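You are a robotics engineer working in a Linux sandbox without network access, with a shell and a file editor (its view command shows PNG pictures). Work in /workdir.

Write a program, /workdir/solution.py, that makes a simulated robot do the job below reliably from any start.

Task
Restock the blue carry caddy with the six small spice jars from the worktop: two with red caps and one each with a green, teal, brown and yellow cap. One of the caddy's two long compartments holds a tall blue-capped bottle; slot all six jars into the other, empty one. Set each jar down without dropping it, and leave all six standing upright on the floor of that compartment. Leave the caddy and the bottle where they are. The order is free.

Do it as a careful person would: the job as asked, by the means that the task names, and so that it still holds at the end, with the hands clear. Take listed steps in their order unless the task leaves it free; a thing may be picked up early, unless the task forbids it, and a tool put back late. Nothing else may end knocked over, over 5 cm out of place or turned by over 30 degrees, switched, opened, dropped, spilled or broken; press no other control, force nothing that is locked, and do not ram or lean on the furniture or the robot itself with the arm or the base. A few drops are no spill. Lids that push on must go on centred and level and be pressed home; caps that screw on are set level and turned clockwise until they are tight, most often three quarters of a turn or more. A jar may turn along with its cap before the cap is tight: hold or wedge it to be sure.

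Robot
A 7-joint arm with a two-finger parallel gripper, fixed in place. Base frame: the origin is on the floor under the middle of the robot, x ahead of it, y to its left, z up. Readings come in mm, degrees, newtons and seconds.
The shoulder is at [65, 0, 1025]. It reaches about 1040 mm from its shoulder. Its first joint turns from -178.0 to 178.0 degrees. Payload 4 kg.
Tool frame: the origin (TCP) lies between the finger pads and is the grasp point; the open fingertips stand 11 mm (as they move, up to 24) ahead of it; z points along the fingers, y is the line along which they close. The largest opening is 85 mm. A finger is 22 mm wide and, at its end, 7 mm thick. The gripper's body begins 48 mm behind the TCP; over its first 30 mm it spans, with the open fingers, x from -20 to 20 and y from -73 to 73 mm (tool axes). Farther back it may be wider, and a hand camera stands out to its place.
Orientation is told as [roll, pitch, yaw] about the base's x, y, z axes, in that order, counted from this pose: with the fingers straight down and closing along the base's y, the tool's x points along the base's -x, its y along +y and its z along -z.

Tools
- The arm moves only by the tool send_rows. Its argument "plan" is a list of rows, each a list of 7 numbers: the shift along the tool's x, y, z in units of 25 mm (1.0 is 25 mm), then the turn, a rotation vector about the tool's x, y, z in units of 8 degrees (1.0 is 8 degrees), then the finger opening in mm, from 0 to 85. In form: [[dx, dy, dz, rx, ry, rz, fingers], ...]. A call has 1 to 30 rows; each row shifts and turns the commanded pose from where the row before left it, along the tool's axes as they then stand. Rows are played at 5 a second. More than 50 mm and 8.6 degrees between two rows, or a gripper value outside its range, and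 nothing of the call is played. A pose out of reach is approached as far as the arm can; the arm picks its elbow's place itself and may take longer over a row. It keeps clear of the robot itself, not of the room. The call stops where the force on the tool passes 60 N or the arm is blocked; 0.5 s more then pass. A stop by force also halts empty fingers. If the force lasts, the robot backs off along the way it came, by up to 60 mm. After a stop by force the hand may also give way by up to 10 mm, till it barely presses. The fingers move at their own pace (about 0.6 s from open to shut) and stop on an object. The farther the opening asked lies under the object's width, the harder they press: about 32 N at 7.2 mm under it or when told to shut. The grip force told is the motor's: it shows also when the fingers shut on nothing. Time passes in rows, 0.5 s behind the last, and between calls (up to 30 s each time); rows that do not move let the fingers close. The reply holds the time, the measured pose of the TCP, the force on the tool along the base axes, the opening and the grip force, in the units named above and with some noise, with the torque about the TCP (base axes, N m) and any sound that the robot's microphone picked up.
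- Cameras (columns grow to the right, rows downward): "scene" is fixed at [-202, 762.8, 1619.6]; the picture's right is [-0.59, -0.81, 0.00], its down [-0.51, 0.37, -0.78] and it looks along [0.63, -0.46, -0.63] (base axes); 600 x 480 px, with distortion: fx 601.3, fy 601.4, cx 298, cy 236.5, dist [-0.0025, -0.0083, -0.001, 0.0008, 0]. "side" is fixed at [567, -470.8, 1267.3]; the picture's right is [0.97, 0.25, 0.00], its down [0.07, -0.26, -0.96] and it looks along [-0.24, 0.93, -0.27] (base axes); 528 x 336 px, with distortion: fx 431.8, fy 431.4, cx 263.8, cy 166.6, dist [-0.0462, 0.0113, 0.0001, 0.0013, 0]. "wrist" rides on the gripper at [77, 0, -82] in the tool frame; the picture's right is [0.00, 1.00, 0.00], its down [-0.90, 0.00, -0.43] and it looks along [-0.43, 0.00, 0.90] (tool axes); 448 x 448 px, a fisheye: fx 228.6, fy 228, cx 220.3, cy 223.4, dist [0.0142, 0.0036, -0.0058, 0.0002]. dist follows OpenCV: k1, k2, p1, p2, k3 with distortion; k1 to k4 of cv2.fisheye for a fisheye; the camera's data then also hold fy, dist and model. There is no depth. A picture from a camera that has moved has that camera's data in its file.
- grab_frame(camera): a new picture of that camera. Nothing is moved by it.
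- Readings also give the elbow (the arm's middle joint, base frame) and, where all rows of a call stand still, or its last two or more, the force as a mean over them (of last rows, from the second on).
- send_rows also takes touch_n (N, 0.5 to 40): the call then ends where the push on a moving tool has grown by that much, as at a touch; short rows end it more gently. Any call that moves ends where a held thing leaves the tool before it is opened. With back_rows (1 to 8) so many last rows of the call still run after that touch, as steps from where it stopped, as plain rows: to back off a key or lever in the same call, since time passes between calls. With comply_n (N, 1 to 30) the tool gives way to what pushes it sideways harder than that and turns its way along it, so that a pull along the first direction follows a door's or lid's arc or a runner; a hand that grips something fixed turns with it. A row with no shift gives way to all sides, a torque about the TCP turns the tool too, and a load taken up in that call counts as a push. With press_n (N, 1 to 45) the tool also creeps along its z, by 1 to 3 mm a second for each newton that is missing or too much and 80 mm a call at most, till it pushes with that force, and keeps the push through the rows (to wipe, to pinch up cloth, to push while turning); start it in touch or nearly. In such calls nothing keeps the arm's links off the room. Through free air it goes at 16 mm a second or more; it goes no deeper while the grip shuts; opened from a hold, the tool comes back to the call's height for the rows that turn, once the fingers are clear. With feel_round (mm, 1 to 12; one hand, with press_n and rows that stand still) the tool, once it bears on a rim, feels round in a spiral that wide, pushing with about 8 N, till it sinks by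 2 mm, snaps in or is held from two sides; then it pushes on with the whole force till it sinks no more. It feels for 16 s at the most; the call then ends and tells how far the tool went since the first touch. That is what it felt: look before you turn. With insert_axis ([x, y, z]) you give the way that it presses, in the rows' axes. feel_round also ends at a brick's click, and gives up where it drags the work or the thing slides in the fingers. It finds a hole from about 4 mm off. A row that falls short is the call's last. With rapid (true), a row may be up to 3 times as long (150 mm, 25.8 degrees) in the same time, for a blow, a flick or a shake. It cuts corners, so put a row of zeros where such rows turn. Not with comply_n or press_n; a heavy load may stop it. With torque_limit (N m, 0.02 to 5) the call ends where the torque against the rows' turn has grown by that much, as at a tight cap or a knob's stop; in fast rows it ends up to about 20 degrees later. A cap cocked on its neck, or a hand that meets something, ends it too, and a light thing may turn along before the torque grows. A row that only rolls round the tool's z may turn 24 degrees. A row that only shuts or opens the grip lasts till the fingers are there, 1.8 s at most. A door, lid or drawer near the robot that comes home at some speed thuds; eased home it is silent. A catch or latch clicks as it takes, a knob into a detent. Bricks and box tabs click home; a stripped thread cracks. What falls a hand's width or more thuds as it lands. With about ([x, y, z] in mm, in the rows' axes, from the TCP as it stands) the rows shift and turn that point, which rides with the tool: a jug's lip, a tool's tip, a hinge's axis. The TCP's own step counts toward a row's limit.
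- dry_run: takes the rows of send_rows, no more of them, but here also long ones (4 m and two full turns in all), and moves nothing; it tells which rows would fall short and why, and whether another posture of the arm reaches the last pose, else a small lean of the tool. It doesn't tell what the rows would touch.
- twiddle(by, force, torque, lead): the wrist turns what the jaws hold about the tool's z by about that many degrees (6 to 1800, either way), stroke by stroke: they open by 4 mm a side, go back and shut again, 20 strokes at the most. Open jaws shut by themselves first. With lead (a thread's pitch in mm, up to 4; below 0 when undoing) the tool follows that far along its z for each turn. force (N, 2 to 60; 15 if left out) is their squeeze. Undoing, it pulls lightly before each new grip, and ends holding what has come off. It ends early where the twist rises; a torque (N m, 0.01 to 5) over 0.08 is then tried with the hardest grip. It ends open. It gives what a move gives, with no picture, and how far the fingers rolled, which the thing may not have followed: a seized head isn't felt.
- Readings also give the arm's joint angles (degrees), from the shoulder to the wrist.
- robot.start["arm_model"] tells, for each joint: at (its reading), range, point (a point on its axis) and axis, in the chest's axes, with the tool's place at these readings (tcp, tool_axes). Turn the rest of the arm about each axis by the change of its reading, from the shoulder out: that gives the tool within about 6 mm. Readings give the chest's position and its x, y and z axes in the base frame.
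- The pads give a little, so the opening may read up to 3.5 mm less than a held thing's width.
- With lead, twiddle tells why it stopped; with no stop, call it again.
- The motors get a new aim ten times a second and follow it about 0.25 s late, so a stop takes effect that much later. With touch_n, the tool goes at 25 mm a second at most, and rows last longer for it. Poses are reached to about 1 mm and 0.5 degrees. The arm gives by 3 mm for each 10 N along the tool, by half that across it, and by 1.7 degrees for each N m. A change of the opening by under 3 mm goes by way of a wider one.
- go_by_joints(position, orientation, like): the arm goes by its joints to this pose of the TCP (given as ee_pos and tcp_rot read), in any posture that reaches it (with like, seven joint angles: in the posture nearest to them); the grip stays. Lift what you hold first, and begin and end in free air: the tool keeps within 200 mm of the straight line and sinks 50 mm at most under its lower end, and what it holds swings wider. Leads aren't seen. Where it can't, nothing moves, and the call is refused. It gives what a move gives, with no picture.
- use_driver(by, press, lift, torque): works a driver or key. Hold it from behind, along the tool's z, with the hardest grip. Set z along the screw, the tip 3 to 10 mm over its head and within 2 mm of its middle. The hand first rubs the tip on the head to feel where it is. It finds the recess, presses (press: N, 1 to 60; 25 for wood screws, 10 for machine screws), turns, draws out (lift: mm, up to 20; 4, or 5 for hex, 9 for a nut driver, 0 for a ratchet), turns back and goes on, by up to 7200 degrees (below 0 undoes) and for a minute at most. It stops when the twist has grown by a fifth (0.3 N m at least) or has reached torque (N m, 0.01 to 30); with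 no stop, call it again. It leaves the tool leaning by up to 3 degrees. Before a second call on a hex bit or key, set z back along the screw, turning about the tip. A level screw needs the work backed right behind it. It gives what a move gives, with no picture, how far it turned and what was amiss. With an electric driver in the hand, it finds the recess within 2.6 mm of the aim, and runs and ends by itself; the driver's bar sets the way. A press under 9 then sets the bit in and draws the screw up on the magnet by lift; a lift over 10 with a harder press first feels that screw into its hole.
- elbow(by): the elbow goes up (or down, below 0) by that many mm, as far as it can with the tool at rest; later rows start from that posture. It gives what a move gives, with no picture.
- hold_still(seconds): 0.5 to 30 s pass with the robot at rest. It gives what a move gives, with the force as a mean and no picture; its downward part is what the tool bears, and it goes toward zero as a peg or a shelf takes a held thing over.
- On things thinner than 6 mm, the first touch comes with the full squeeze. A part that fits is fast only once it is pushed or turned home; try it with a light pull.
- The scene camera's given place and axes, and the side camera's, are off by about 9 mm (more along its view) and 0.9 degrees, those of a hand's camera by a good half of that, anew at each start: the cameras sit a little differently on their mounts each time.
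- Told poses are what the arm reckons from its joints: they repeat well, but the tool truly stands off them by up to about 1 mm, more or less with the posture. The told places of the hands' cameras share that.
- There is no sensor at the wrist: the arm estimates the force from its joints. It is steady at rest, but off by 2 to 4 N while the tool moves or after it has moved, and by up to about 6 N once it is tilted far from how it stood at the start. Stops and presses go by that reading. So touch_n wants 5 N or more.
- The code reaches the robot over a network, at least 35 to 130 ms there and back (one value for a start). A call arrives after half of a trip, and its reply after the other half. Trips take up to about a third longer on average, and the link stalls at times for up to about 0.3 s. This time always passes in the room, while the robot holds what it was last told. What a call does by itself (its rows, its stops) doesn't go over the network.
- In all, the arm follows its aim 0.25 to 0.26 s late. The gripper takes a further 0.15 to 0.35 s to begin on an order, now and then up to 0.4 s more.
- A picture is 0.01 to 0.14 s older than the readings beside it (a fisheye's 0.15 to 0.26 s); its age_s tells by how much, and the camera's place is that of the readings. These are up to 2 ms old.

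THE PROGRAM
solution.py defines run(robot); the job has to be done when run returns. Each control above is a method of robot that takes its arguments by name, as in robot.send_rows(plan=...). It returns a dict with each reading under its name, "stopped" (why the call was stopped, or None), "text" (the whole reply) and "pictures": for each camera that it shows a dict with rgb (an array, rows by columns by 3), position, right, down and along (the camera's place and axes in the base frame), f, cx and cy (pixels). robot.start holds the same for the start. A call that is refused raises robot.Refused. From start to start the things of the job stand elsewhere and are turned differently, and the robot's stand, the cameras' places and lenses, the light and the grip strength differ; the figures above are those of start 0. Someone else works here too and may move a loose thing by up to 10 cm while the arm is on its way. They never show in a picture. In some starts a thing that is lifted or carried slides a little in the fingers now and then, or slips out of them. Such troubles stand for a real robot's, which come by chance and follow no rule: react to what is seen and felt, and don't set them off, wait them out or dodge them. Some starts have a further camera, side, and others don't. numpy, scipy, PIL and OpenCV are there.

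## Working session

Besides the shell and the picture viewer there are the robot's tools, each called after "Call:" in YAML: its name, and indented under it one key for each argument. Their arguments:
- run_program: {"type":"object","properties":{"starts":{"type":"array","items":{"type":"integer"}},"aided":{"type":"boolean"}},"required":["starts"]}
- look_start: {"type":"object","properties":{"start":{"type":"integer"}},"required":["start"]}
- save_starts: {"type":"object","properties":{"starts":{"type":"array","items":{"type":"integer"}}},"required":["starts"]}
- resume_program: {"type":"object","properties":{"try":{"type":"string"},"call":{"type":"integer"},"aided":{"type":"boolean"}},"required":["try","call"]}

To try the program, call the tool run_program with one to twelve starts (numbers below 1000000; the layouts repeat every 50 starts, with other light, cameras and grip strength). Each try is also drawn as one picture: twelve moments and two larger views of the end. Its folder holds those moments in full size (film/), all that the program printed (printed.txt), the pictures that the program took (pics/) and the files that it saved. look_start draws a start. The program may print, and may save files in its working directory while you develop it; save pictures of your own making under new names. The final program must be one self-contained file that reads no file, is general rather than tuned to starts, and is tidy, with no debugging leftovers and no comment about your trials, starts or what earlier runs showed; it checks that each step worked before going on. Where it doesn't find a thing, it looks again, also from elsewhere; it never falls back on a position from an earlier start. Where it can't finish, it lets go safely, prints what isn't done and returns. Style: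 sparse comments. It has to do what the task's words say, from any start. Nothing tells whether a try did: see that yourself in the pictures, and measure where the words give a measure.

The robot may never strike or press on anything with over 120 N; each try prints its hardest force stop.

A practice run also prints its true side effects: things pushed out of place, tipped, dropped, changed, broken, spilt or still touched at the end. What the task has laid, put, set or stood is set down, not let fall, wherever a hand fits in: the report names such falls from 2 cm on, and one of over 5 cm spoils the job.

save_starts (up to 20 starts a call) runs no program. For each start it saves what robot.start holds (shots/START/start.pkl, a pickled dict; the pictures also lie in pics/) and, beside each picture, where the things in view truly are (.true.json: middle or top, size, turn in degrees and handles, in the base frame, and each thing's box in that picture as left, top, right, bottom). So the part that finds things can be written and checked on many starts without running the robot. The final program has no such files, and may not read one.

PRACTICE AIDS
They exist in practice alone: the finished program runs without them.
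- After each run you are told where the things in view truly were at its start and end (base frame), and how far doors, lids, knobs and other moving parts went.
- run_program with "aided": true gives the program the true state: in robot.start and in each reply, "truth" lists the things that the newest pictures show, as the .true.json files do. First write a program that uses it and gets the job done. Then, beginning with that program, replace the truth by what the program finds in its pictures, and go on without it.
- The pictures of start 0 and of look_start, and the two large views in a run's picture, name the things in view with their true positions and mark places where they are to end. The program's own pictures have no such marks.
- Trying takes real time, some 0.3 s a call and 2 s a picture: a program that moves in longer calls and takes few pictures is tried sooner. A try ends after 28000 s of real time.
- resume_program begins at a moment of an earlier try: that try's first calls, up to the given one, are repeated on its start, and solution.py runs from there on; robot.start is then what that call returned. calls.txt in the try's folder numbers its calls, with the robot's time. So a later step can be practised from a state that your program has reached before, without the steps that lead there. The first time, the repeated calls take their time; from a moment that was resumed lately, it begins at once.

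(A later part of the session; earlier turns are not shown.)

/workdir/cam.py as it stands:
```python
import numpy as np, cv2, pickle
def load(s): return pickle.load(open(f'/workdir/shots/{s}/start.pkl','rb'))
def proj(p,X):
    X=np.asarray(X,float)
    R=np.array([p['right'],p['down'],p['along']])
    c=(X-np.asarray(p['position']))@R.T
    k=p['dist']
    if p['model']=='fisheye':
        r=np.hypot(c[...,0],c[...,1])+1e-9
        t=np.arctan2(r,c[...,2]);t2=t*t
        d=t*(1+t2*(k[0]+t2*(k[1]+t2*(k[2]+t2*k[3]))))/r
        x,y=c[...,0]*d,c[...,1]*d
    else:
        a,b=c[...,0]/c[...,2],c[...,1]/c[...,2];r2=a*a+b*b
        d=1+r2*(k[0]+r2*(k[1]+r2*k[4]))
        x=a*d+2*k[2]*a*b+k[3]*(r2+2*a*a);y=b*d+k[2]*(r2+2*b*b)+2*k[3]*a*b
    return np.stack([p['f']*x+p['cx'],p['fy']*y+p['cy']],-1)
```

Call:
run_program:
  starts: [0]
  aided: true

```text
start 0: the program ran to its end; ended at 25 s after 28 calls; force stops 0; side effects: none; picture: runs/004_start0/film.png
truly, at the start (base frame, mm): spice jar middle [470.0, 475.0, 960.0], turned 30.0 degrees; spice jar middle [476.0, 394.0, 960.0], turned 44.0 degrees; spice jar middle [407.0, 525.0, 960.0], turned -20.0 degrees; spice jar middle [295.0, 502.0, 960.0], turned -13.0 degrees; spice jar middle [347.0, 428.0, 960.0], turned -133.0 degrees; spice jar middle [279.0, 670.0, 960.0], turned -68.0 degrees; lid middle [295.0, 502.0, 1004.0], turned -13.0 degrees; lid middle [347.0, 428.0, 1004.0], turned -133.0 degrees; lid middle [279.0, 670.0, 1004.0], turned -68.0 degrees
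truly, at the end (base frame, mm): spice jar middle [470.0, 475.0, 960.0], turned 30.0 degrees; spice jar middle [476.0, 394.0, 960.0], turned 44.0 degrees; spice jar middle [407.0, 525.0, 960.0], turned -20.0 degrees; spice jar middle [295.0, 502.0, 960.0], turned -13.0 degrees; spice jar middle [347.0, 428.0, 960.0], turned -133.0 degrees; spice jar middle [279.0, 670.0, 960.0], turned -68.0 degrees; lid middle [295.0, 502.0, 1004.0], turned -13.0 degrees; lid middle [347.0, 428.0, 1004.0], turned -133.0 degrees; lid middle [407.0, 525.0, 1004.0], turned -20.0 degrees; lid middle [279.0, 670.0, 1004.0], turned -68.0 degrees; lid middle [470.0, 475.0, 1004.0], turned 30.0 degrees; lid middle [476.0, 394.0, 1004.0], turned 44.0 degrees; grind nut of the pepper mill middle [606.0, 465.0, 941.0], turned to 135.0 degrees (shut 0.0, open 270.0); head of the pepper mill middle [629.0, 488.0, 941.0], turned to -0.0 degrees (shut 0.0, open 360.0); base unit drawer middle [415.0, 556.0, 780.0], slid to 0.0 (shut 0.0, open 475.0); glass mixing bowl middle [572.0, 714.0, 963.0], turned -45.0 degrees
truly, parts that move: base unit drawer slides from 0 (shut) to 475 (open) mm: 0 at the start, 0 to 0 on the way, 0 at the end; grind nut of the pepper mill turns from 0 (shut) to 270 (open) degrees: 135 at the start, 135 to 135 on the way, 135 at the end; head of the pepper mill turns from 0 (shut) to 360 (open) degrees: -0 at the start, -0 to -0 on the way, -0 at the end
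p_force: 31.5
joint angles: [72.2, 35.6, 14.6, 64.2, -8.6, 81.2, 76.1]
elbow: [141.0, 232.9, 1366.0]
joints allow a turn about the tool's z of: [280.0, -110.0]
chest position: [-0.0, -0.3, 1024.7]
chest axes: [[1.0, 0.0, 0.0001], [0.0, 1.0, 0.0001], [-0.0001, -0.0001, 1.0]]
clock: 15.6
ee_pos: [295.4, 502.2, 1007.2]
tcp_rot: [0.0, 0.0, -45.0]
wrist_force: [0.9, 1.3, 2.6]
mean force: [0.85, 1.19, 2.44]
ft_torque: [-0.36, 0.32, 0.11]
opening: 38.8
grasp_force: 32.1
joint angles: [72.2, 35.6, 14.6, 64.3, -8.6, 81.1, 76.1]
elbow: [141.0, 232.9, 1366.0]
chest position: [-0.0, -0.2, 1024.7]
chest axes: [[1.0, 0.0, 0.0], [0.0, 1.0, 0.0], [0.0, 0.0, 1.0]]
move [ 295.  502. 1160.] err [ 0.3 -0.4 -1.9] [-0.1, -0.1, -45.1] None [1.1, 0.5, -2.1] 38.8 32.0 [68.6, 38.2, 12.9, 31.0, -8.5, 111.4, 73.4] 17.0 [] 3.6
clock: 18.7
ee_pos: [294.9, 501.6, 1158.9]
tcp_rot: [0.0, 0.0, -45.1]
wrist_force: [-0.3, 0.5, -1.4]
mean force: [-0.14, 0.41, -1.15]
ft_torque: [-0.19, 0.11, 0.1]
opening: 38.8
grasp_force: 31.3
joint angles: [68.6, 38.1, 12.9, 31.1, -8.5, 111.3, 73.5]
elbow: [160.9, 241.0, 1355.0]
chest position: [-0.0, -0.2, 1024.7]
chest axes: [[1.0, 0.0, 0.0], [0.0, 1.0, 0.0], [0.0, 0.0, 1.0]]
move [ 295.  502. 1020.] err [-0.8  0.   0.8] [0.0, 0.0, -45.0] None [0.8, 1.3, -0.8] 38.8 31.9 [71.5, 35.2, 13.3, 62.4, -7.6, 83.3, 75.3] 20.2 [] 4.8
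move [295. 502. 995.] err [-0.2  0.8 12.2] [0.0, 0.0, -45.1] stopped in row 7: the force on the tool changed by as much as was asked; the commanded pose now lies on the row's line, as far along as the tool got [-1.1, 0.3, 1.3] 38.8 31.8 [71.4, 35.6, 12.9, 64.1, -7.5, 81.0, 75.3] 22.3 [] 5.6
clock: 22.3
ee_pos: [294.8, 502.8, 1007.2]
tcp_rot: [0.0, 0.0, -45.1]
wrist_force: [-1.1, 0.3, 1.3]
ft_torque: [-0.17, -0.06, -0.12]
opening: 38.8
grasp_force: 31.8
joint angles: [71.4, 35.6, 12.9, 64.1, -7.5, 81.0, 75.3]
elbow: [143.9, 231.1, 1366.0]
joints allow a turn about the tool's z of: [280.0, -110.0]
chest position: [-0.0, -0.2, 1024.7]
chest axes: [[1.0, 0.0, 0.0], [0.0, 1.0, 0.0], [0.0, 0.0, 1.0]]
stopped in row 7: the force on the tool changed by as much as was asked; the commanded pose now lies on the row's line, as far along as the tool got
move [ 294.8  502.8 1007.2] err [0.  0.  0.1] [0.0, 0.0, -45.1] None [-0.8, 0.2, 0.8] 50.4 0.0 [71.4, 35.6, 12.9, 64.1, -7.5, 81.0, 75.3] 23.5 [] 2.5
move [ 295.  502. 1160.] err [-0.1 -1.1 -0.7] [0.3, 0.1, -44.6] None [0.5, 0.8, -0.2] 50.4 0.1 [68.1, 37.5, 11.2, 32.0, -7.3, 110.5, 73.6] 24.9 [] 1.3
```

```bash
cd /workdir; ls runs/004_start0 runs/004_start0/pics; head -c 6000 runs/004_start0/printed.txt | cut -c1-900; cat runs/004_start0/calls.txt | cut -c1-150; cat > t4.py <<'E'
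from cam import *
L=pickle.load(open('runs/004_start0/log.pkl','rb'))
ims=[cv2.resize(l['pic']['rgb'][:,:,::-1],None,fx=1.3,fy=1.3) for l in L if l['cam']=='wrist']
ims=[ims[i] for i in (0,1,2,3,5,6)]
cv2.imwrite('v/a.png',np.vstack([np.hstack(ims[i:i+3]) for i in (0,3)]))
E
python3 t4.py
```

```text
runs/004_start0:
calls.txt
film
film.png
log.pkl
pics
printed.txt
solution.py

runs/004_start0/pics:
000_scene.json
000_scene.png
000_side.json
000_side.png
000_wrist.json
000_wrist.png
004_wrist.json
004_wrist.png
006_wrist.json
006_wrist.png
007_wrist.json
007_wrist.png
009_wrist.json
009_wrist.png
012_wrist.json
012_wrist.png
014_wrist.json
014_wrist.png
015_scene.json
015_scene.png
016_side.json
016_side.png
018_wrist.json
018_wrist.png
019_scene.json
019_scene.png
020_side.json
020_side.png
023_wrist.json
023_wrist.png
024_scene.json
024_scene.png
025_side.json
025_side.png
[{'name': 'spice jar', 'centre': [470.0, 475.0, 960.0], 'size': [43.0, 43.0, 100.0], 'yaw': 30.0, 'tilt': 0, 'foot_top_z': [910.0, 1010.0]}, {'name': 'spice jar', 'centre': [476.0, 394.0, 960.0], 'size': [43.0, 43.0, 100.0], 'yaw': 44.0, 'tilt': 0, 'foot_top_z': [910.0, 1010.0]}, {'name': 'spice jar', 'centre': [407.0, 525.0, 960.0], 'size': [43.0, 43.0, 100.0], 'yaw': -20.0, 'tilt': 0, 'foot_top_z': [910.0, 1010.0]}, {'name': 'spice jar', 'centre': [295.0, 502.0, 960.0], 'size': [43.0, 43.0, 100.0], 'yaw': -13.0, 'tilt': 0, 'foot_top_z': [910.0, 1010.0]}, {'name': 'spice jar', 'centre': [347.0, 428.0, 960.0], 'size': [43.0, 43.0, 100.0], 'yaw': -133.0, 'tilt': 0, 'foot_top_z': [910.0, 1010.0]}, {'name': 'spice jar', 'centre': [279.0, 670.0, 960.0], 'size': [43.0, 43.0, 100.0], 'yaw': -68.0, 'tilt': 0, 'foot_top_z': [910.0, 1010.0]}, {'name': 'lid', 'centre': [295.0, 502.0, 1004.0], 'siz
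move [ -24.4  375.5 1300. ] err [  0.3  -0.4 -48.3] [0.1, 0.0, 0.0] None [0.2, 1.2, -0.9] 85.0 0.1 [66.9, 23.6, -70.2, 51.5, 25.2, 117.6, 56.8] 3.1 [] 4.9
clock: 3.1
ee_pos: [-24.1, 375.1, 1251.7]
tcp_rot: [0.1, 0.0, 0.0]
wrist_force: [0.2, 1.2, -0.9]
ft_torque: [-0.3, 0.22, -0.14]
opening: 85.0
grasp_force: 0.1
joint angles: [66.9, 23.6, -70.2, 51.5, 25.2, 117.6, 56.8]
elbow: [133.1, 146.1, 1412.8]
out of reach, approached as far as the arm can: row 3 (row 3: the arm would meet the robot's body; short by 10.0 mm and 0.0 degrees)
joints allow a turn about the tool's z of: [0.0, -110.0]
chest position: [-0.0, -0.2, 1024.7]
chest axes: [[1.0, 0.0, 0.0], [0.0, 1.0, 0.0], [0.0, 0.0, 1.0]]
move [ 300.  480. 1300.] err [-246.5  -80.1  -35.8] [0.4, 0.1, -10.7] None [-0.1, -0.4, -0.6] 85.0 0.2 [83.6, 17.0, -12.7, 45.8, 4.2, 117.2, 75.4] 5.5 [] 3.5
move [ 520.  330. 1300.] err [-379.2   55.6  -28.4] [1.0, 0.3, -17.1] None [0.9, 1.0, -0.9] 85.0 0.1 [82.2, 15.4, 7.6, 45.9, -2.6, 117.8, 86.8] 7.1 [] 2.7
[{'name': 'spice jar', 'centre': [470.0, 475.0, 960.0], 'size': [43.0, 43.0, 100.0], 'yaw': 30.0, 'tilt': 0, 'foot_top_z': [910.0, 1010.0]}, {'name': 'spice jar', 'centre': [476.0, 394.0, 960.0], 'size': [43.0, 43.0, 100.0], 'yaw': 44.0, 'tilt': 0, 'foot_top_z': [910.0, 1010.0]}, {'name': 'spice jar', 'centre': [407.0, 525.0, 960.0], 'size': [43.0, 43.0, 100.0], 'yaw': -20.0, 'tilt': 0, 'foot_top_z': [910.0, 1010.0]}, {'name': 'spice jar', 'centre': [295.0, 502.0, 960.0], 'size': [43.0, 43.0, 100.0], 'yaw': -13.0, 'tilt': 0, 'foot_top_z': [910.0, 1010.0]}, {'name': 'spice jar', 'centre': [347.0, 428.0, 960.0], 'size': [43.0, 43.0, 100.0], 'yaw': -133.0, 'tilt': 0, 'foot_top_z': [910.0, 1010.0]}, {'name': 'spice jar', 'centre': [279.0, 670.0, 960.0], 'size': [43.0, 43.0, 100.0], 'yaw':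 -68.0, 'tilt': 0, 'foot_top_z': [910.0, 1010.0]}, {'name': 'lid', 'centre': [295.0, 502.0, 1004.0], 'siz
taken
move [ 295.  502. 1080.] err [1.4 0.6 0.1] [-0.2, -0.1, -45.1] None [1.7, 0.0, -0.3] 85.0 0.1 [71.0, 35.3, 14.3, 51.3, -8.1, 94.4, 75.0] 9.2 [] 2.6
move [ 295.  502. 1030.] err [ 0.1 -0.2  0.1] [0.4, -0.1, -45.3] None [0.9, 1.5, -0.3] 59.8 0.0 [71.6, 34.7, 13.4, 61.4, -7.4, 84.2, 74.9] 10.7 [] 1.9
move [ 295.  502. 1006.] err [-0.4  0.1 -0.2] [-0.1, 0.2, -44.7] None [2.0, 0.2, -0.3] 59.8 0.0 [71.2, 35.5, 12.7, 64.5, -7.6, 80.8, 75.7] 12.3 [] 1.9
move [ 295.  502. 1006.] err [0.4 0.2 1.2] [0.0, 0.0, -45.1] None [0.7, 1.1, 2.5] 38.8 31.5 [72.2, 35.6, 14.6, 64.2, -8.6, 81.2, 76.1] 13.8 [] 3.6
clock: 13.8
ee_pos: [295.4, 502.2, 1007.2]
tcp_rot: [0.0, 0.0, -45.1]
wrist_force: [0.7, 1.1, 2.5]
ft_torque: [-0.33, 0.3, 0.12]
opening: 38.8
grasp_force: 31.5
joint angles: [72.2, 35.6, 14.6, 64.2, -8.6, 81.2, 76.1]
elbow: [141.0, 232.9, 1366.0]
joints allow a turn about the tool's z of: [280.0, -110.0]
chest position: [-0.0, -0.3, 1024.7]
chest axes: [[1.0, 0.0, 0.0001], [0.0, 1.0, 0.0001], [-0.0001, -0.0001, 1.0]]
clock: 15.6
ee_pos: [295.4, 502.2, 1007.2]
tcp_rot: [0.0, 0.0, -45.0]
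wrist_force: [0.9, 1.3, 2.6]
mean force: [0.85, 1.19, 2.44]
ft_torque: [-0.36, 0.32, 0.11]
opening: 38.8
grasp_force: 32.1
joint angles: [72.2, 35.6, 14.6, 64.3, -8.6, 81.1, 76.1]
elbow: [141.0, 232.9, 1366.0]
chest position: [-0.0, -0.2, 1024.7]
chest axes: [[1.0, 0.0, 0.0], [0.0, 1.0, 0.0], [0.0, 0.0, 1.0]]
move [ 295.  502. 1160.] err [ 0.3 -0.4 -1.9] [-0.1, -0.1, -45.1] None [1.1, 0.5, -2.1] 38.8 32.0 [68.6, 38.2, 12.9, 31.0, -8.5, 111.4, 73.4] 17.0 [] 3.6
clock: 18.7
ee_pos: [294.9, 501.6, 1158.9]
tcp_rot: [0.0, 0.0, -45.1]
wrist_force: [-0.3, 0.5, -1.4]
mean force: [-0.14, 0.41, -1.15]
ft_torque: [-0.19, 0.11, 0.1]
opening: 38.8
grasp_force: 31.3
joint angles: [68.6, 38.1, 12.9, 31.1, -8.5, 111.3, 73.5]
elbow: [160.9, 241.0, 1355.0]
chest position: [-0.0, -0.2, 1024.7]
chest axes: [[1.0, 0.0, 0.0], [0.0, 1.0, 0.0], [0.0, 0.0, 1.0]]
move [ 295.  502. 1020.] err [-0.8  0.   0.8] [0.0, 0.0, -45.0] None [0.8, 1.3, -0.8] 38.8 31.9 [71.5, 35.2, 13.3, 62.4, -7.6, 83.3, 75.3] 20
1 3.1 s send_rows
2 5.5 s send_rows
3 5.5 s grab_frame
4 7.1 s send_rows
5 7.2 s grab_frame
6 7.2 s grab_frame
7 9.2 s send_rows
8 9.2 s grab_frame
9 10.7 s send_rows
10 10.8 s grab_frame
11 12.3 s send_rows
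12 12.3 s grab_frame
13 12.4 s grab_frame
14 12.5 s grab_frame
15 13.8 s send_rows
16 13.9 s grab_frame
17 14.0 s grab_frame
18 14.0 s grab_frame
19 15.6 s hold_still
20 17.0 s send_rows
21 17.0 s grab_frame
22 17.1 s grab_frame
23 17.1 s grab_frame
24 18.7 s hold_still
25 20.2 s send_rows
26 22.3 s send_rows
27 23.5 s send_rows
28 24.9 s send_rows
```

View /workdir/v/a.png

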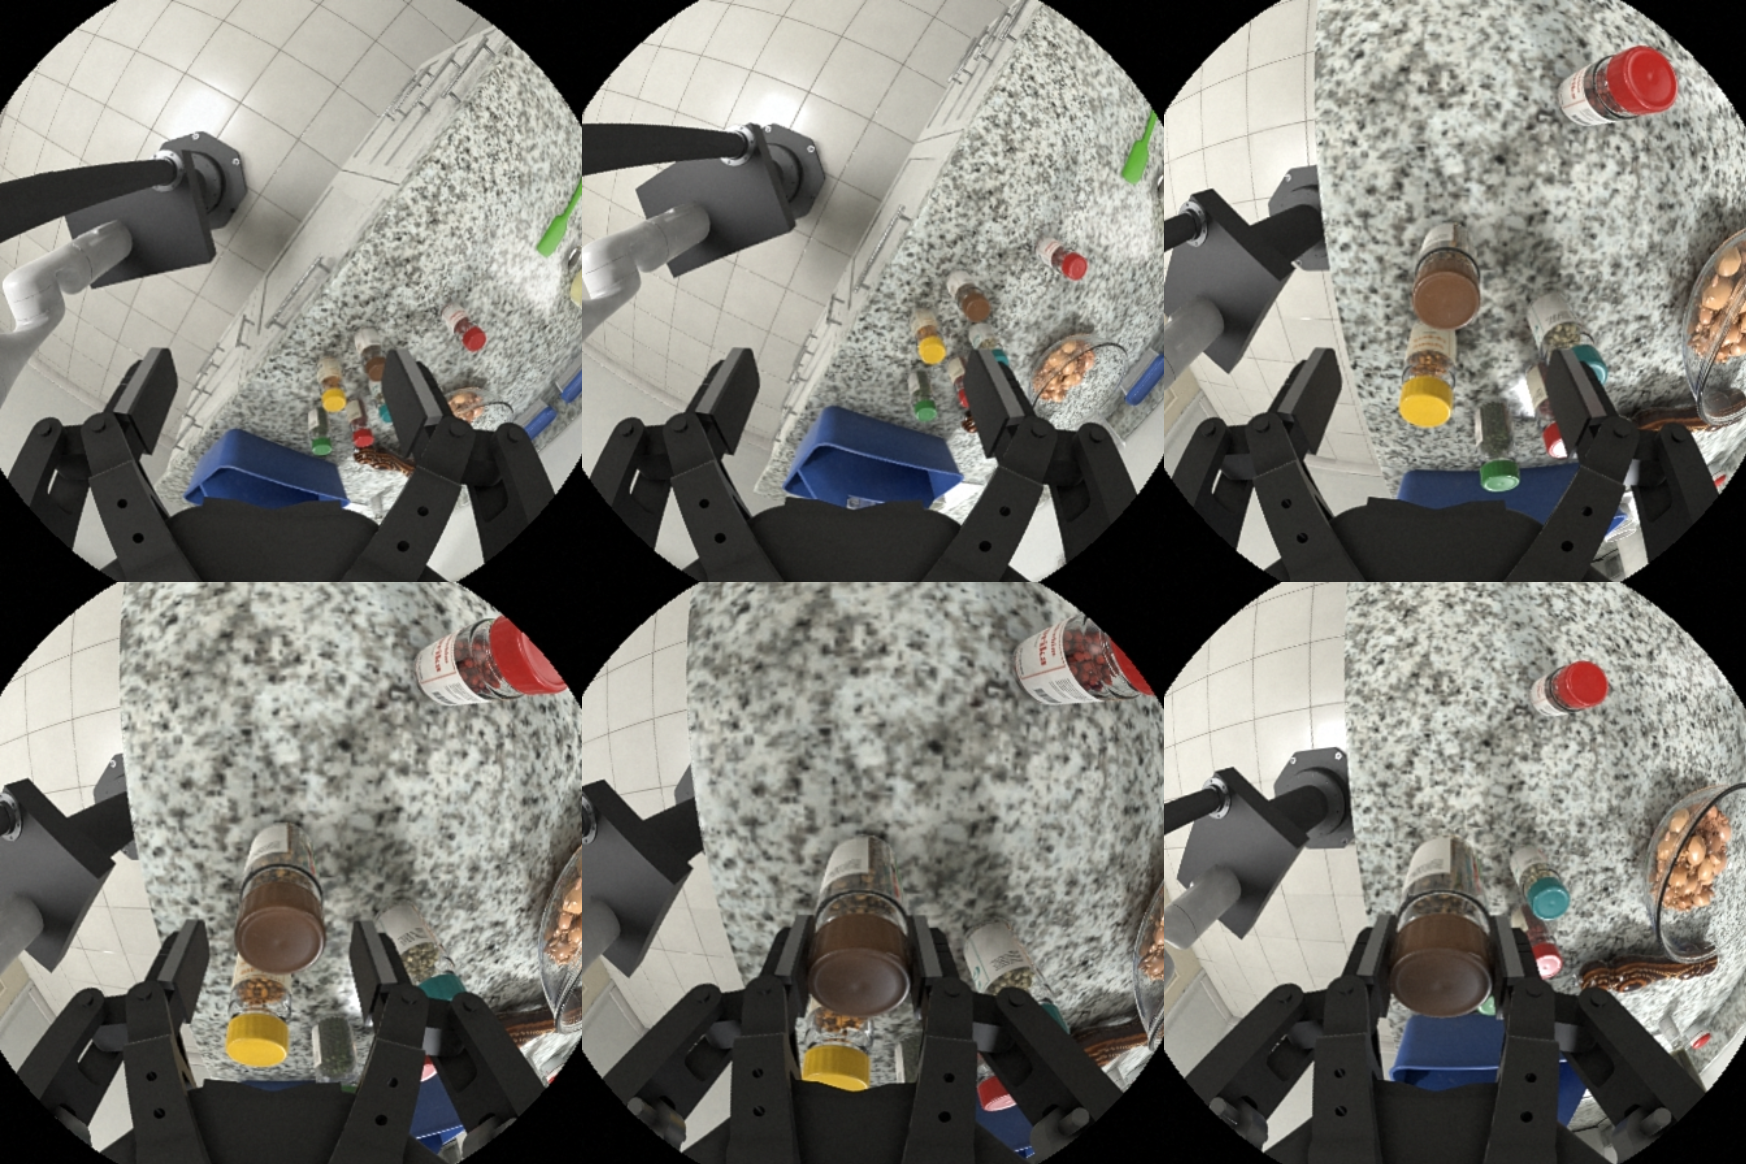

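```bash
cd /workdir; cat > t5.py <<'E'
from cam import *
for s in range(40):
    d=load(s); m=d['arm_model']; P=np.array(m['point'])
    print(s,d['ee_pos'],d['joint angles'],np.round([np.linalg.norm(P[3]-P[1]),np.linalg.norm(P[5]-P[3]),np.linalg.norm(P[5]-m['tcp'])],1),P[0],len(d['pictures']))
E
python3 t5.py
```

```text
0 [-24.4, 375.5, 1146.8] [88.2, 10.6, -18.2, 76.8, 3.4, 93.1, 74.1] [420.8 314.4 309.5] [  60.     0.  -128.4] 3
1 [204.9, 315.9, 1137.1] [64.4, 4.5, -0.8, 85.1, 0.1, 90.3, 114.8] [420.8 314.5 309.5] [  60.     0.  -128.4] 3
2 [367.5, 276.4, 1166.2] [40.4, 14.1, -2.0, 68.1, 0.5, 97.9, 137.8] [420.8 314.5 309.5] [  60.     0.  -128.4] 3
3 [253.0, 278.0, 1179.5] [53.8, 3.8, -1.3, 78.1, 0.1, 98.2, 124.9] [420.7 314.4 309.5] [  60.     0.  -128.4] 3
4 [202.1, 317.2, 1173.2] [67.0, 4.8, 1.6, 78.2, -0.2, 97.0, 114.6] [420.8 314.4 309.5] [  60.     0.  -128.4] 3
5 [401.1, 224.9, 1165.7] [24.0, 13.9, -12.8, 68.9, 3.1, 97.5, 143.8] [420.8 314.4 309.5] [  60.     0.  -128.4] 3
6 [372.4, 56.5, 1152.5] [116.8, -26.8, 70.6, 88.2, 25.7, 100.2, 136.6] [420.8 314.4 309.5] [  60.     0.  -128.4] 3
7 [431.3, 158.5, 1100.0] [-16.1, 20.4, -56.8, 81.1, 17.0, 87.5, 140.5] [420.8 314.4 309.5] [  60.     0.  -128.4] 3
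8 [362.3, 101.0, 1218.3] [15.0, 2.2, -3.5, 72.5, 0.2, 105.3, 161.8] [420.8 314.4 309.5] [  60.     0.  -128.4] 3
9 [268.8, 263.3, 1158.9] [51.4, 3.1, 0.0, 82.6, 0.1, 94.3, 128.7] [420.8 314.4 309.5] [  60.     0.  -128.4] 3
10 [375.7, 19.6, 1204.6] [113.2, -25.0, 71.3, 77.5, 25.1, 109.3, 145.2] [420.8 314.4 309.5] [  60.     0.  -128.4] 3
11 [-57.4, 371.8, 1100.4] [79.5, 13.5, -36.0, 83.8, 7.9, 85.2, 64.5] [420.8 314.4 309.5] [  60.     0.  -128.4] 3
12 [107.0, 360.5, 1195.9] [91.2, 7.3, 10.8, 71.1, -1.4, 101.6, 99.3] [420.8 314.5 309.5] [  60.     0.  -128.4] 3
13 [469.2, 83.3, 1100.4] [-28.1, 24.3, -61.7, 78.5, 21.3, 89.4, 148.4] [420.8 314.5 309.5] [  60.     0.  -128.4] 3
14 [292.2, 238.2, 1140.7] [45.6, 2.6, 0.2, 86.5, -0.1, 91.1, 134.4] [420.7 314.4 309.5] [  60.     0.  -128.4] 3
15 [115.0, 358.2, 1189.8] [83.8, 7.3, 3.3, 72.2, -0.4, 100.6, 99.5] [420.7 314.4 309.5] [  60.     0.  -128.4] 3
16 [67.0, 369.4, 1099.3] [88.6, 7.8, -0.2, 88.1, 0.1, 84.2, 91.3] [420.7 314.4 309.5] [  60.     0.  -128.4] 3
17 [95.6, 430.3, 1099.7] [84.6, 16.3, -0.8, 77.3, 0.4, 86.4, 94.6] [420.7 314.5 309.5] [  60.     0.  -128.4] 3
18 [336.9, 312.9, 1100.2] [50.0, 14.3, 2.3, 79.9, -0.5, 85.8, 132.2] [420.7 314.4 309.5] [  60.     0.  -128.4] 3
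19 [358.3, 288.2, 1099.4] [39.3, 14.2, -6.1, 80.3, 1.6, 85.6, 134.6] [420.8 314.4 309.5] [  60.     0.  -128.4] 3
20 [455.3, 67.3, 1100.5] [-37.3, 27.2, -75.1, 81.4, 26.3, 90.8, 144.4] [420.9 314.5 309.5] [  60.     0.  -128.4] 3
21 [452.8, 59.6, 1100.4] [-39.3, 27.7, -77.1, 81.9, 26.9, 91.1, 144.5] [420.8 314.5 309.5] [  60.     0.  -128.4] 3
22 [419.1, 60.7, 1125.9] [-46.0, 27.4, -88.8, 82.9, 27.6, 95.7, 140.4] [420.9 314.4 309.5] [  60.     0.  -128.4] 3
23 [368.5, 76.8, 1165.6] [116.9, -21.4, 74.1, 85.6, 20.9, 99.9, 139.9] [420.8 314.4 309.5] [  60.     0.  -128.4] 3
24 [372.6, 55.5, 1188.7] [117.7, -24.7, 71.5, 80.9, 24.4, 105.9, 139.2] [420.9 314.4 309.5] [  60.     0.  -128.4] 3
25 [389.3, 183.4, 1140.0] [10.6, 9.6, -22.5, 79.4, 3.6, 91.5, 147.4] [420.7 314.4 309.5] [  60.     0.  -128.4] 3
26 [357.7, 117.9, 1186.6] [123.9, -17.8, 77.7, 81.1, 17.8, 102.2, 137.1] [420.9 314.4 309.5] [  60.     0.  -128.4] 3
27 [252.8, 278.6, 1180.2] [53.8, 3.8, -1.4, 78.0, 0.1, 98.2, 124.9] [420.8 314.5 309.5] [  60.     0.  -128.4] 3
28 [396.0, 233.6, 1100.0] [14.5, 15.2, -27.3, 80.6, 6.9, 85.8, 138.5] [420.8 314.4 309.5] [  60.     0.  -128.4] 3
29 [172.9, 334.4, 1142.7] [70.8, 5.2, -0.4, 83.2, 0.0, 91.5, 108.9] [420.7 314.4 309.5] [  60.     0.  -128.4] 3
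30 [368.1, 77.6, 1194.8] [119.9, -21.7, 74.2, 79.6, 21.6, 105.4, 139.3] [420.8 314.5 309.5] [  60.     0.  -128.4] 3
31 [220.2, 304.5, 1150.7] [61.3, 4.1, -0.7, 83.0, 0.0, 92.8, 118.2] [420.8 314.4 309.5] [  60.     0.  -128.4] 3
32 [226.3, 300.5, 1146.8] [60.6, 4.0, -0.2, 83.8, 0.0, 92.2, 119.2] [420.7 314.4 309.5] [  60.     0.  -128.4] 3
33 [395.3, 234.0, 1131.8] [29.7, 13.3, -6.7, 75.6, 1.5, 91.2, 143.8] [420.8 314.4 309.5] [  60.     0.  -128.4] 3
34 [355.2, 243.7, 1169.0] [38.5, 9.7, -1.1, 73.2, 0.3, 97.1, 140.4] [420.7 314.5 309.5] [  60.     0.  -128.4] 3
35 [268.2, 263.4, 1123.8] [50.8, 3.0, -0.7, 89.2, 0.0, 87.9, 128.6] [420.8 314.4 309.5] [  60.     0.  -128.4] 3
36 [360.7, 108.1, 1127.8] [120.9, -20.8, 75.9, 92.4, 20.2, 92.7, 135.1] [420.9 314.4 309.5] [  60.     0.  -128.4] 3
37 [358.6, 113.4, 1183.1] [19.9, 1.2, -0.6, 80.2, 0.0, 98.6, 159.5] [420.8 314.4 309.5] [  60.     0.  -128.4] 3
38 [162.7, 339.3, 1133.9] [72.6, 5.5, -0.3, 84.5, 0.0, 90.0, 107.1] [420.7 314.5 309.5] [  60.     0.  -128.4] 3
39 [298.4, 349.9, 1099.8] [57.6, 15.0, 3.0, 78.9, -0.9, 86.0, 125.3] [420.8 314.4 309.5] [  60.     0.  -128.4] 3
```

```bash
cd /workdir; cat > solution.py <<'E'
import numpy as np, pickle, time
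from scipy.spatial.transform import Rotation as Rot
R0=np.diag([-1.,1,-1])
def rot(rpy): return Rot.from_euler('xyz',rpy,degrees=True).as_matrix()@R0
def hand(az,t):
    c,s=np.cos(np.radians(t)),np.sin(np.radians(t))
    return Rot.from_euler('z',az,degrees=True).as_matrix()@np.array([[c,0,s],[0,-1,0],[s,0,-c]])
class A:
    def __init__(s,robot): s.r=robot; s.s=robot.start; s.open=85; s.log=[]
    def pose(s): return np.array(s.s['ee_pos']),rot(s.s['tcp_rot'])
    def move(s,p,R,op=None,step=40,**kw):
        if op is not None: s.open=op
        p0,Ra=s.pose(); p=np.array(p,float)
        w=Rot.from_matrix(Ra.T@R).as_rotvec()
        n=int(max(1,np.ceil(np.linalg.norm(p-p0)/step),np.ceil(np.degrees(np.linalg.norm(w))/8)))
        rows=[]
        for i in range(n):
            Ri=Ra@Rot.from_rotvec(w*i/n).as_matrix()
            rows.append([*(Ri.T@(p-p0)/n/25),*(np.degrees(w)/n/8),s.open])
        rows=[[float(x) for x in r] for r in rows]
        for i in range(0,n,30):
            s.s=s.r.send_rows(plan=rows[i:i+30],**kw)
        print('move',np.round(p,1),'err',np.round(s.pose()[0]-p,1),s.s['stopped'],s.s['joint angles'],[l for l in s.s['text'].split('\n') if 'reach' in l])
    def snap(s,tag,cams=('wrist',)):
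        s.s=s.r.hold_still(seconds=0.5)
        for c in cams:
            g=s.r.grab_frame(camera=c)
            s.log.append(dict(tag=tag,cam=c,pic=g['pictures'][c],pos=s.s['ee_pos'],rot=s.s['tcp_rot'],opening=s.s['opening'],truth=g.get('truth')))
def pol(r,az,z): return [60+r*np.cos(np.radians(az)),r*np.sin(np.radians(az)),z]
def run(robot):
    a=A(robot)
    p,R=a.pose()
    a.move([p[0],p[1],max(p[2],1200)],R)
    rpy=Rot.from_matrix(hand(50,25)@R0).as_euler('xyz',degrees=True)
    a.s=robot.go_by_joints(position=pol(420,50,1260),orientation=list(rpy),like=[50,-10,0,90,0,75,0])
    print(a.s['text'])
    a.snap('s')
    for r,az,z,y,t in [(430,80,1250,80,25),(480,60,1180,110,20),(480,60,1180,10,20),(450,55,1200,55,45),(450,45,1200,45,5),(480,20,1280,20,25),(560,25,1230,-10,30),(560,15,1250,65,35)]:
        a.move(pol(r,az,z),hand(y,t)); a.snap('s')
    pickle.dump(a.log,open('log.pkl','wb'))
E
```

```text
(no output)
```

Call:
run_program:
  starts: [0,6,11,13]
  aided: true

```text
start 0: the program ran to its end; ended at 39 s after 28 calls; force stops 0; side effects: none; picture: runs/005_start0/film.png
truly, at the start (base frame, mm): spice jar middle [470.0, 475.0, 960.0], turned 30.0 degrees; spice jar middle [476.0, 394.0, 960.0], turned 44.0 degrees; spice jar middle [407.0, 525.0, 960.0], turned -20.0 degrees; spice jar middle [295.0, 502.0, 960.0], turned -13.0 degrees; spice jar middle [347.0, 428.0, 960.0], turned -133.0 degrees; spice jar middle [279.0, 670.0, 960.0], turned -68.0 degrees; lid middle [295.0, 502.0, 1004.0], turned -13.0 degrees; lid middle [347.0, 428.0, 1004.0], turned -133.0 degrees; lid middle [279.0, 670.0, 1004.0], turned -68.0 degrees
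truly, at the end (base frame, mm): spice jar middle [470.0, 475.0, 960.0], turned 30.0 degrees; caddy top [644.0, 275.0, 914.0], turned 45.0 degrees; spice jar middle [476.0, 394.0, 960.0], turned 44.0 degrees; spice jar middle [407.0, 525.0, 960.0], turned -20.0 degrees; spice jar middle [295.0, 502.0, 960.0], turned -13.0 degrees; spice jar middle [347.0, 428.0, 960.0], turned -133.0 degrees; spice jar middle [279.0, 670.0, 960.0], turned -68.0 degrees; lid middle [727.0, 192.0, 1141.0], turned -45.0 degrees; vinegar bottle middle [727.0, 192.0, 1030.0], turned -45.0 degrees; carry caddy middle [686.0, 234.0, 1015.0], turned 45.0 degrees; lid middle [476.0, 394.0, 1004.0], turned 44.0 degrees; lid middle [470.0, 475.0, 1004.0], turned 30.0 degrees; grind nut of the pepper mill middle [606.0, 465.0, 941.0], turned to 135.0 degrees (shut 0.0, open 270.0)
truly, parts that move: grind nut of the pepper mill turns from 0 (shut) to 270 (open) degrees: 135 at the start, 135 to 135 on the way, 135 at the end; head of the pepper mill turns from 0 (shut) to 360 (open) degrees: -0 at the start, -0 to -0 on the way, -0 at the end
move [ -24.4  375.5 1200. ] err [ 0.5 -0.1 -0.1] None [66.2, 17.0, -54.8, 65.0, 14.4, 104.5, 63.9] []
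clock: 9.0
ee_pos: [330.0, 322.0, 1260.7]
tcp_rot: [0.1, 25.2, -129.7]
wrist_force: [1.9, 0.6, -0.7]
ft_torque: [-0.25, 0.24, 0.27]
opening: 85.0
grasp_force: 0.2
joint angles: [54.5, -1.6, 4.6, 74.0, 0.0, 82.4, 0.4]
elbow: [58.2, -13.1, 1444.8]
chest position: [-0.0, -0.2, 1024.7]
chest axes: [[1.0, 0.0, 0.0], [0.0, 1.0, 0.0], [0.0, 0.0, 1.0]]
move [ 134.7  423.5 1250. ] err [-0.2  0.8 -0.7] None [169.6, -10.9, 74.0, 76.0, 16.0, 82.5, -12.6] []
move [ 300.   415.7 1180. ] err [-68.4   3.6  30.7] None [175.9, -17.3, 95.1, 75.5, 10.3, 81.5, 20.1] ['out of reach, approached as far as the arm can: row 3 (row 3: joint 1 at its end (1 is at the shoulder); short by 5.0 mm and 1.0 degrees)']
move [ 300.   415.7 1180. ] err [-46.2   2.7  23.2] None [175.4, -14.3, 94.1, 78.7, 17.9, 78.0, -9.6] ['out of reach, approached as far as the arm can: row 4 (row 4: joint 1 at its end (1 is at the shoulder); short by 4.0 mm and 4.0 degrees)']
move [ 318.1  368.6 1200. ] err [-0.2 -0.   0.1] None [124.6, -22.2, 45.1, 105.9, 39.4, 50.8, -35.0] []
move [ 378.2  318.2 1200. ] err [-0.2 -0.2  0.4] None [68.0, 17.4, 37.1, 60.1, -12.0, 100.5, 9.8] []
move [ 511.1  164.2 1280. ] err [-0.4 -0.4  0.6] None [54.6, 8.7, 45.1, 60.9, -9.6, 87.9, 6.6] []
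move [ 567.5  236.7 1230. ] err [-0.3  0.3 -0.6] None [65.8, 22.7, 52.4, 58.5, -3.5, 80.5, -30.1] []
move [ 600.9  144.9 1250. ] err [0.7 0.2 0.4] None [9.5, 23.6, 22.5, 50.2, -42.7, 95.4, 66.6] []

start 6: the program ran to its end; ended at 39 s after 28 calls; force stops 0; side effects: none; picture: runs/005_start6/film.png
truly, at the start (base frame, mm): spice jar middle [329.0, 295.0, 960.0], turned -72.0 degrees; caddy top [538.0, 240.0, 914.0], turned 45.0 degrees; spice jar middle [372.0, 477.0, 960.0], turned -163.0 degrees; spice jar middle [295.0, 384.0, 960.0], turned -107.0 degrees; spice jar middle [228.0, 344.0, 960.0], turned -173.0 degrees; spice jar middle [225.0, 607.0, 960.0], turned -169.0 degrees; spice jar middle [162.0, 477.0, 960.0], turned 113.0 degrees; lid middle [621.0, 157.0, 1141.0], turned -45.0 degrees; lid middle [329.0, 295.0, 1004.0], turned -72.0 degrees; vinegar bottle middle [621.0, 157.0, 1030.0], turned -45.0 degrees; carry caddy middle [580.0, 198.0, 1015.0], turned 45.0 degrees; lid middle [228.0, 344.0, 1004.0], turned -173.0 degrees; lid middle [295.0, 384.0, 1004.0], turned -107.0 degrees; lid middle [372.0, 477.0, 1004.0], turned -163.0 degrees; grind nut of the pepper mill middle [500.0, 429.0, 941.0], turned to 135.0 degrees (shut 0.0, open 270.0)
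truly, at the end (base frame, mm): spice jar middle [329.0, 295.0, 960.0], turned -72.0 degrees; caddy top [538.0, 240.0, 914.0], turned 45.0 degrees; spice jar middle [372.0, 477.0, 960.0], turned -163.0 degrees; spice jar middle [295.0, 384.0, 960.0], turned -107.0 degrees; spice jar middle [228.0, 344.0, 960.0], turned -173.0 degrees; spice jar middle [225.0, 607.0, 960.0], turned -169.0 degrees; spice jar middle [162.0, 477.0, 960.0], turned 113.0 degrees; lid middle [621.0, 157.0, 1141.0], turned -45.0 degrees; vinegar bottle middle [621.0, 157.0, 1030.0], turned -45.0 degrees; carry caddy middle [580.0, 198.0, 1015.0], turned 45.0 degrees; lid middle [329.0, 295.0, 1004.0], turned -72.0 degrees; grind nut of the pepper mill middle [500.0, 429.0, 941.0], turned to 135.0 degrees (shut 0.0, open 270.0); head of the pepper mill middle [523.0, 453.0, 941.0], turned to -0.0 degrees (shut 0.0, open 360.0)
truly, parts that move: grind nut of the pepper mill turns from 0 (shut) to 270 (open) degrees: 135 at the start, 135 to 135 on the way, 135 at the end; head of the pepper mill turns from 0 (shut) to 360 (open) degrees: -0 at the start, -0 to -0 on the way, -0 at the end; base unit drawer slides from 0 (shut) to 475 (open) mm: 0 at the start, 0 to 0 on the way, 0 at the end
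move [ 372.4   56.5 1200. ] err [-0.3 -0.5 -0.3] None [119.1, -24.9, 71.4, 78.6, 24.8, 108.0, 138.8] []
clock: 9.3
ee_pos: [330.2, 321.9, 1259.9]
tcp_rot: [0.2, 25.2, -129.8]
wrist_force: [-0.1, -0.7, 2.1]
ft_torque: [-0.07, -0.13, 0.04]
opening: 85.1
grasp_force: 0.1
joint angles: [71.7, -2.3, 20.6, 74.6, 1.3, 82.3, -0.7]
elbow: [61.1, -14.9, 1445.1]
chest position: [0.1, 0.1, 1024.6]
chest axes: [[1.0, 0.0, 0.0], [0.0, 1.0, 0.0], [0.0, 0.0, 1.0]]
move [ 134.7  423.5 1250. ] err [-0.6  0.3  1. ] None [159.5, -7.0, 70.2, 76.1, 9.8, 81.4, -7.3] []
move [ 300.   415.7 1180. ] err [-64.5   2.2  27.7] None [175.6, -18.9, 93.5, 75.7, 12.0, 81.7, 20.1] ['out of reach, approached as far as the arm can: row 4 (row 4: joint 1 at its end (1 is at the shoulder); short by 35.0 mm and 6.0 degrees)']
move [ 300.   415.7 1180. ] err [-43.6   1.5  19.8] None [175.5, -17.2, 90.8, 78.9, 21.5, 79.0, -11.5] ['out of reach, approached as far as the arm can: row 4 (row 4: joint 1 at its end (1 is at the shoulder); short by 4.0 mm and 4.0 degrees)']
move [ 318.1  368.6 1200. ] err [0.9 0.1 0.3] None [128.1, -23.6, 46.3, 105.9, 42.4, 52.4, -37.7] []
move [ 378.2  318.2 1200. ] err [-1.4 -0.6  0. ] None [70.3, 17.3, 40.5, 60.9, -12.9, 100.1, 10.7] []
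move [ 511.1  164.2 1280. ] err [-0.2  1.   0.5] None [59.2, 9.4, 51.5, 60.9, -11.4, 88.2, 7.9] []
move [ 567.5  236.7 1230. ] err [-0.7 -1.3  0.4] None [68.0, 23.5, 57.3, 58.7, -6.2, 80.6, -28.0] []
move [ 600.9  144.9 1250. ] err [ 0.5 -0.  -0.1] None [11.0, 23.7, 25.5, 50.3, -44.2, 96.0, 67.3] []

start 11: the program ran to its end; ended at 39 s after 28 calls; force stops 0; side effects: none; picture: runs/005_start11/film.png
truly, at the start (base frame, mm): spice jar middle [218.0, 307.0, 960.0], turned -132.0 degrees; spice jar middle [408.0, 427.0, 960.0], turned -3.0 degrees; spice jar middle [244.0, 513.0, 960.0], turned 160.0 degrees; spice jar middle [293.0, 565.0, 960.0], turned 25.0 degrees; spice jar middle [264.0, 356.0, 960.0], turned 162.0 degrees; spice jar middle [168.0, 608.0, 960.0], turned -159.0 degrees; lid middle [218.0, 307.0, 1004.0], turned -132.0 degrees; lid middle [264.0, 356.0, 1004.0], turned 162.0 degrees; lid middle [168.0, 608.0, 1004.0], turned -159.0 degrees; lid middle [244.0, 513.0, 1004.0], turned 160.0 degrees; lid middle [293.0, 565.0, 1004.0], turned 25.0 degrees
truly, at the end (base frame, mm): spice jar middle [218.0, 307.0, 960.0], turned -132.0 degrees; caddy top [538.0, 240.0, 914.0], turned 45.0 degrees; spice jar middle [408.0, 427.0, 960.0], turned -3.0 degrees; spice jar middle [244.0, 513.0, 960.0], turned 160.0 degrees; spice jar middle [293.0, 565.0, 960.0], turned 25.0 degrees; spice jar middle [264.0, 356.0, 960.0], turned 162.0 degrees; spice jar middle [168.0, 608.0, 960.0], turned -159.0 degrees; lid middle [621.0, 157.0, 1141.0], turned -45.0 degrees; vinegar bottle middle [621.0, 157.0, 1030.0], turned -45.0 degrees; carry caddy middle [580.0, 198.0, 1015.0], turned 45.0 degrees; lid middle [408.0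, 427.0, 1004.0], turned -3.0 degrees; grind nut of the pepper mill middle [500.0, 429.0, 941.0], turned to 135.0 degrees (shut 0.0, open 270.0); head of the pepper mill middle [523.0, 453.0, 941.0], turned to -0.0 degrees (shut 0.0, open 360.0)
truly, parts that move: grind nut of the pepper mill turns from 0 (shut) to 270 (open) degrees: 135 at the start, 135 to 135 on the way, 135 at the end; head of the pepper mill turns from 0 (shut) to 360 (open) degrees: -0 at the start, -0 to -0 on the way, -0 at the end; base unit drawer slides from 0 (shut) to 475 (open) mm: 0 at the start, 0 to 0 on the way, 0 at the end
move [ -57.4  371.8 1200. ] err [ 0.5  0.3 -0.2] None [68.2, 20.0, -62.7, 64.0, 18.4, 105.5, 55.6] []
clock: 6.8
ee_pos: [329.7, 322.1, 1260.4]
tcp_rot: [-0.1, 25.1, -130.1]
wrist_force: [0.3, 0.5, -1.9]
ft_torque: [0.14, -0.03, -0.1]
opening: 85.3
grasp_force: 0.1
joint angles: [57.4, -1.7, 7.4, 74.0, 0.2, 82.6, -0.1]
elbow: [58.1, -13.0, 1445.0]
chest position: [-0.1, 0.1, 1024.8]
chest axes: [[1.0, 0.0, 0.0], [0.0, 1.0, 0.0], [0.0, 0.0, 1.0]]
move [ 134.7  423.5 1250. ] err [ 1.6 -0.5 -0.8] None [161.9, -8.3, 70.9, 76.5, 11.8, 81.3, -8.6] []
move [ 300.   415.7 1180. ] err [-65.7   2.1  29.8] None [174.6, -21.6, 87.6, 76.1, 16.6, 81.9, 15.9] ['out of reach, approached as far as the arm can: row 4 (row 4: joint 1 at its end (1 is at the shoulder); short by 36.0 mm and 6.0 degrees)']
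move [ 300.   415.7 1180. ] err [-44.5   2.4  21.9] None [176.0, -12.9, 97.4, 78.8, 15.5, 77.4, -6.5] ['out of reach, approached as far as the arm can: row 4 (row 4: joint 1 at its end (1 is at the shoulder); short by 4.0 mm and 4.0 degrees)']
move [ 318.1  368.6 1200. ] err [-0.1 -0.6  0.1] None [121.4, -21.4, 43.6, 106.2, 37.7, 49.3, -34.0] []
move [ 378.2  318.2 1200. ] err [-0.1 -0.1  0.7] None [65.2, 17.4, 32.6, 59.3, -10.4, 100.9, 8.4] []
move [ 511.1  164.2 1280. ] err [ 0.  -1.1 -0.6] None [50.8, 8.5, 40.8, 60.9, -9.4, 87.9, 6.6] []
move [ 567.5  236.7 1230. ] err [-0.1  0.3 -0.8] None [63.7, 21.7, 47.4, 58.7, -0.3, 80.1, -32.1] []
move [ 600.9  144.9 1250. ] err [-0.  -0.  -0.5] None [5.8, 23.2, 15.4, 50.4, -39.5, 93.9, 65.3] []

start 13: the program ran to its end; ended at 42 s after 28 calls; force stops 0; side effects: none; picture: runs/005_start13/film.png
truly, at the start (base frame, mm): spice jar middle [551.0, 282.0, 960.0], turned -60.0 degrees; spice jar middle [488.0, 400.0, 960.0], turned 60.0 degrees; spice jar middle [372.0, 620.0, 960.0], turned 83.0 degrees; spice jar middle [491.0, 509.0, 960.0], turned 152.0 degrees; spice jar middle [258.0, 605.0, 960.0], turned -159.0 degrees; spice jar middle [327.0, 499.0, 960.0], turned 128.0 degrees; lid middle [551.0, 282.0, 1004.0], turned -60.0 degrees; carry caddy middle [721.0, 198.0, 1015.0], turned 45.0 degrees; lid middle [763.0, 157.0, 1141.0], turned -45.0 degrees; vinegar bottle middle [763.0, 157.0, 1030.0], turned -45.0 degrees; lid middle [488.0, 400.0, 1004.0], turned 60.0 degrees; grind nut of the pepper mill middle [641.0, 430.0, 941.0], turned to 135.0 degrees (shut 0.0, open 270.0); lid middle [491.0, 509.0, 1004.0], turned 152.0 degrees; head of the pepper mill middle [665.0,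 453.0, 941.0], turned to -0.0 degrees (shut 0.0, open 360.0); lid middle [327.0, 499.0, 1004.0], turned 128.0 degrees
truly, at the end (base frame, mm): spice jar middle [551.0, 282.0, 960.0], turned -60.0 degrees; caddy top [680.0, 240.0, 914.0], turned 45.0 degrees; spice jar middle [488.0, 400.0, 960.0], turned 60.0 degrees; spice jar middle [372.0, 620.0, 960.0], turned 83.0 degrees; spice jar middle [491.0, 509.0, 960.0], turned 152.0 degrees; spice jar middle [258.0, 605.0, 960.0], turned -159.0 degrees; spice jar middle [327.0, 499.0, 960.0], turned 128.0 degrees; lid middle [763.0, 157.0, 1141.0], turned -45.0 degrees; lid middle [551.0, 282.0, 1004.0], turned -60.0 degrees; vinegar bottle middle [763.0, 157.0, 1030.0], turned -45.0 degrees; carry caddy middle [721.0, 198.0, 1015.0], turned 45.0 degrees; lid middle [488.0, 400.0, 1004.0], turned 60.0 degrees; grind nut of the pepper mill middle [641.0, 430.0, 941.0], turned to 135.0 degrees (shut 0.0, open 270.0); head of the pepper mill middle [665.0, 453.0, 941.0], turned to -0.0 degrees (shut 0.0, open 360.0); lid middle [491.0, 509.0, 1004.0], turned 152.0 degrees
truly, parts that move: grind nut of the pepper mill turns from 0 (shut) to 270 (open) degrees: 135 at the start, 135 to 135 on the way, 135 at the end; head of the pepper mill turns from 0 (shut) to 360 (open) degrees: -0 at the start, -0 to -0 on the way, -0 at the end
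move [ 469.2   83.3 1200. ] err [ 0.4  0.3 -0.2] None [-21.8, 24.2, -60.8, 58.6, 22.0, 107.6, 150.4] []
clock: 9.6
ee_pos: [330.2, 321.6, 1259.9]
tcp_rot: [-0.1, 24.9, -129.8]
wrist_force: [-0.8, -0.8, 0.5]
ft_torque: [0.03, -0.2, -0.14]
opening: 85.1
grasp_force: 0.0
joint angles: [44.8, -1.2, -4.5, 73.6, -0.5, 82.7, 0.8]
elbow: [56.8, -10.7, 1444.9]
chest position: [-0.0, 0.1, 1024.8]
chest axes: [[1.0, 0.0, 0.0], [0.0, 1.0, 0.0], [0.0, 0.0, 1.0]]
move [ 134.7  423.5 1250. ] err [ 0.1  0.1 -0.1] None [170.4, -11.7, 72.9, 76.2, 18.0, 82.8, -14.2] []
move [ 300.   415.7 1180. ] err [-68.9   4.8  30.9] None [175.2, -17.1, 94.4, 75.9, 10.4, 80.8, 20.1] ['out of reach, approached as far as the arm can: row 3 (row 3: joint 1 at its end (1 is at the shoulder); short by 5.0 mm and 1.0 degrees)']
move [ 300.   415.7 1180. ] err [-47.    2.   22.5] None [175.6, -12.4, 97.2, 78.9, 14.9, 77.4, -6.8] ['out of reach, approached as far as the arm can: row 4 (row 4: joint 1 at its end (1 is at the shoulder); short by 4.0 mm and 4.0 degrees)']
move [ 318.1  368.6 1200. ] err [-0.   0.1  0.5] None [122.2, -21.3, 43.8, 106.1, 38.4, 49.8, -34.6] []
move [ 378.2  318.2 1200. ] err [0.5 0.6 0.8] None [65.3, 17.2, 32.9, 59.6, -10.6, 100.5, 9.0] []
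move [ 511.1  164.2 1280. ] err [-1.4 -0.4 -0.6] None [51.9, 8.1, 41.0, 61.4, -8.5, 87.4, 5.7] []
move [ 567.5  236.7 1230. ] err [ 0.1 -1.   1. ] None [63.9, 22.0, 48.2, 58.2, -0.7, 80.5, -31.7] []
move [ 600.9  144.9 1250. ] err [ 0.4  0.9 -0.6] None [8.2, 23.3, 19.6, 50.4, -41.2, 94.6, 65.8] []
```

```bash
cd /workdir; cat > t4.py <<'E'
from cam import *
L=pickle.load(open('runs/005_start6/log.pkl','rb'))
ims=[cv2.resize(l['pic']['rgb'][:,:,::-1],None,fx=1.2,fy=1.2) for l in L if l['cam']=='wrist']
cv2.imwrite('v/a.png',np.vstack([np.hstack(ims[i:i+3]) for i in (0,3,6)]))
E
python3 t4.py
```

```text
(no output)
```

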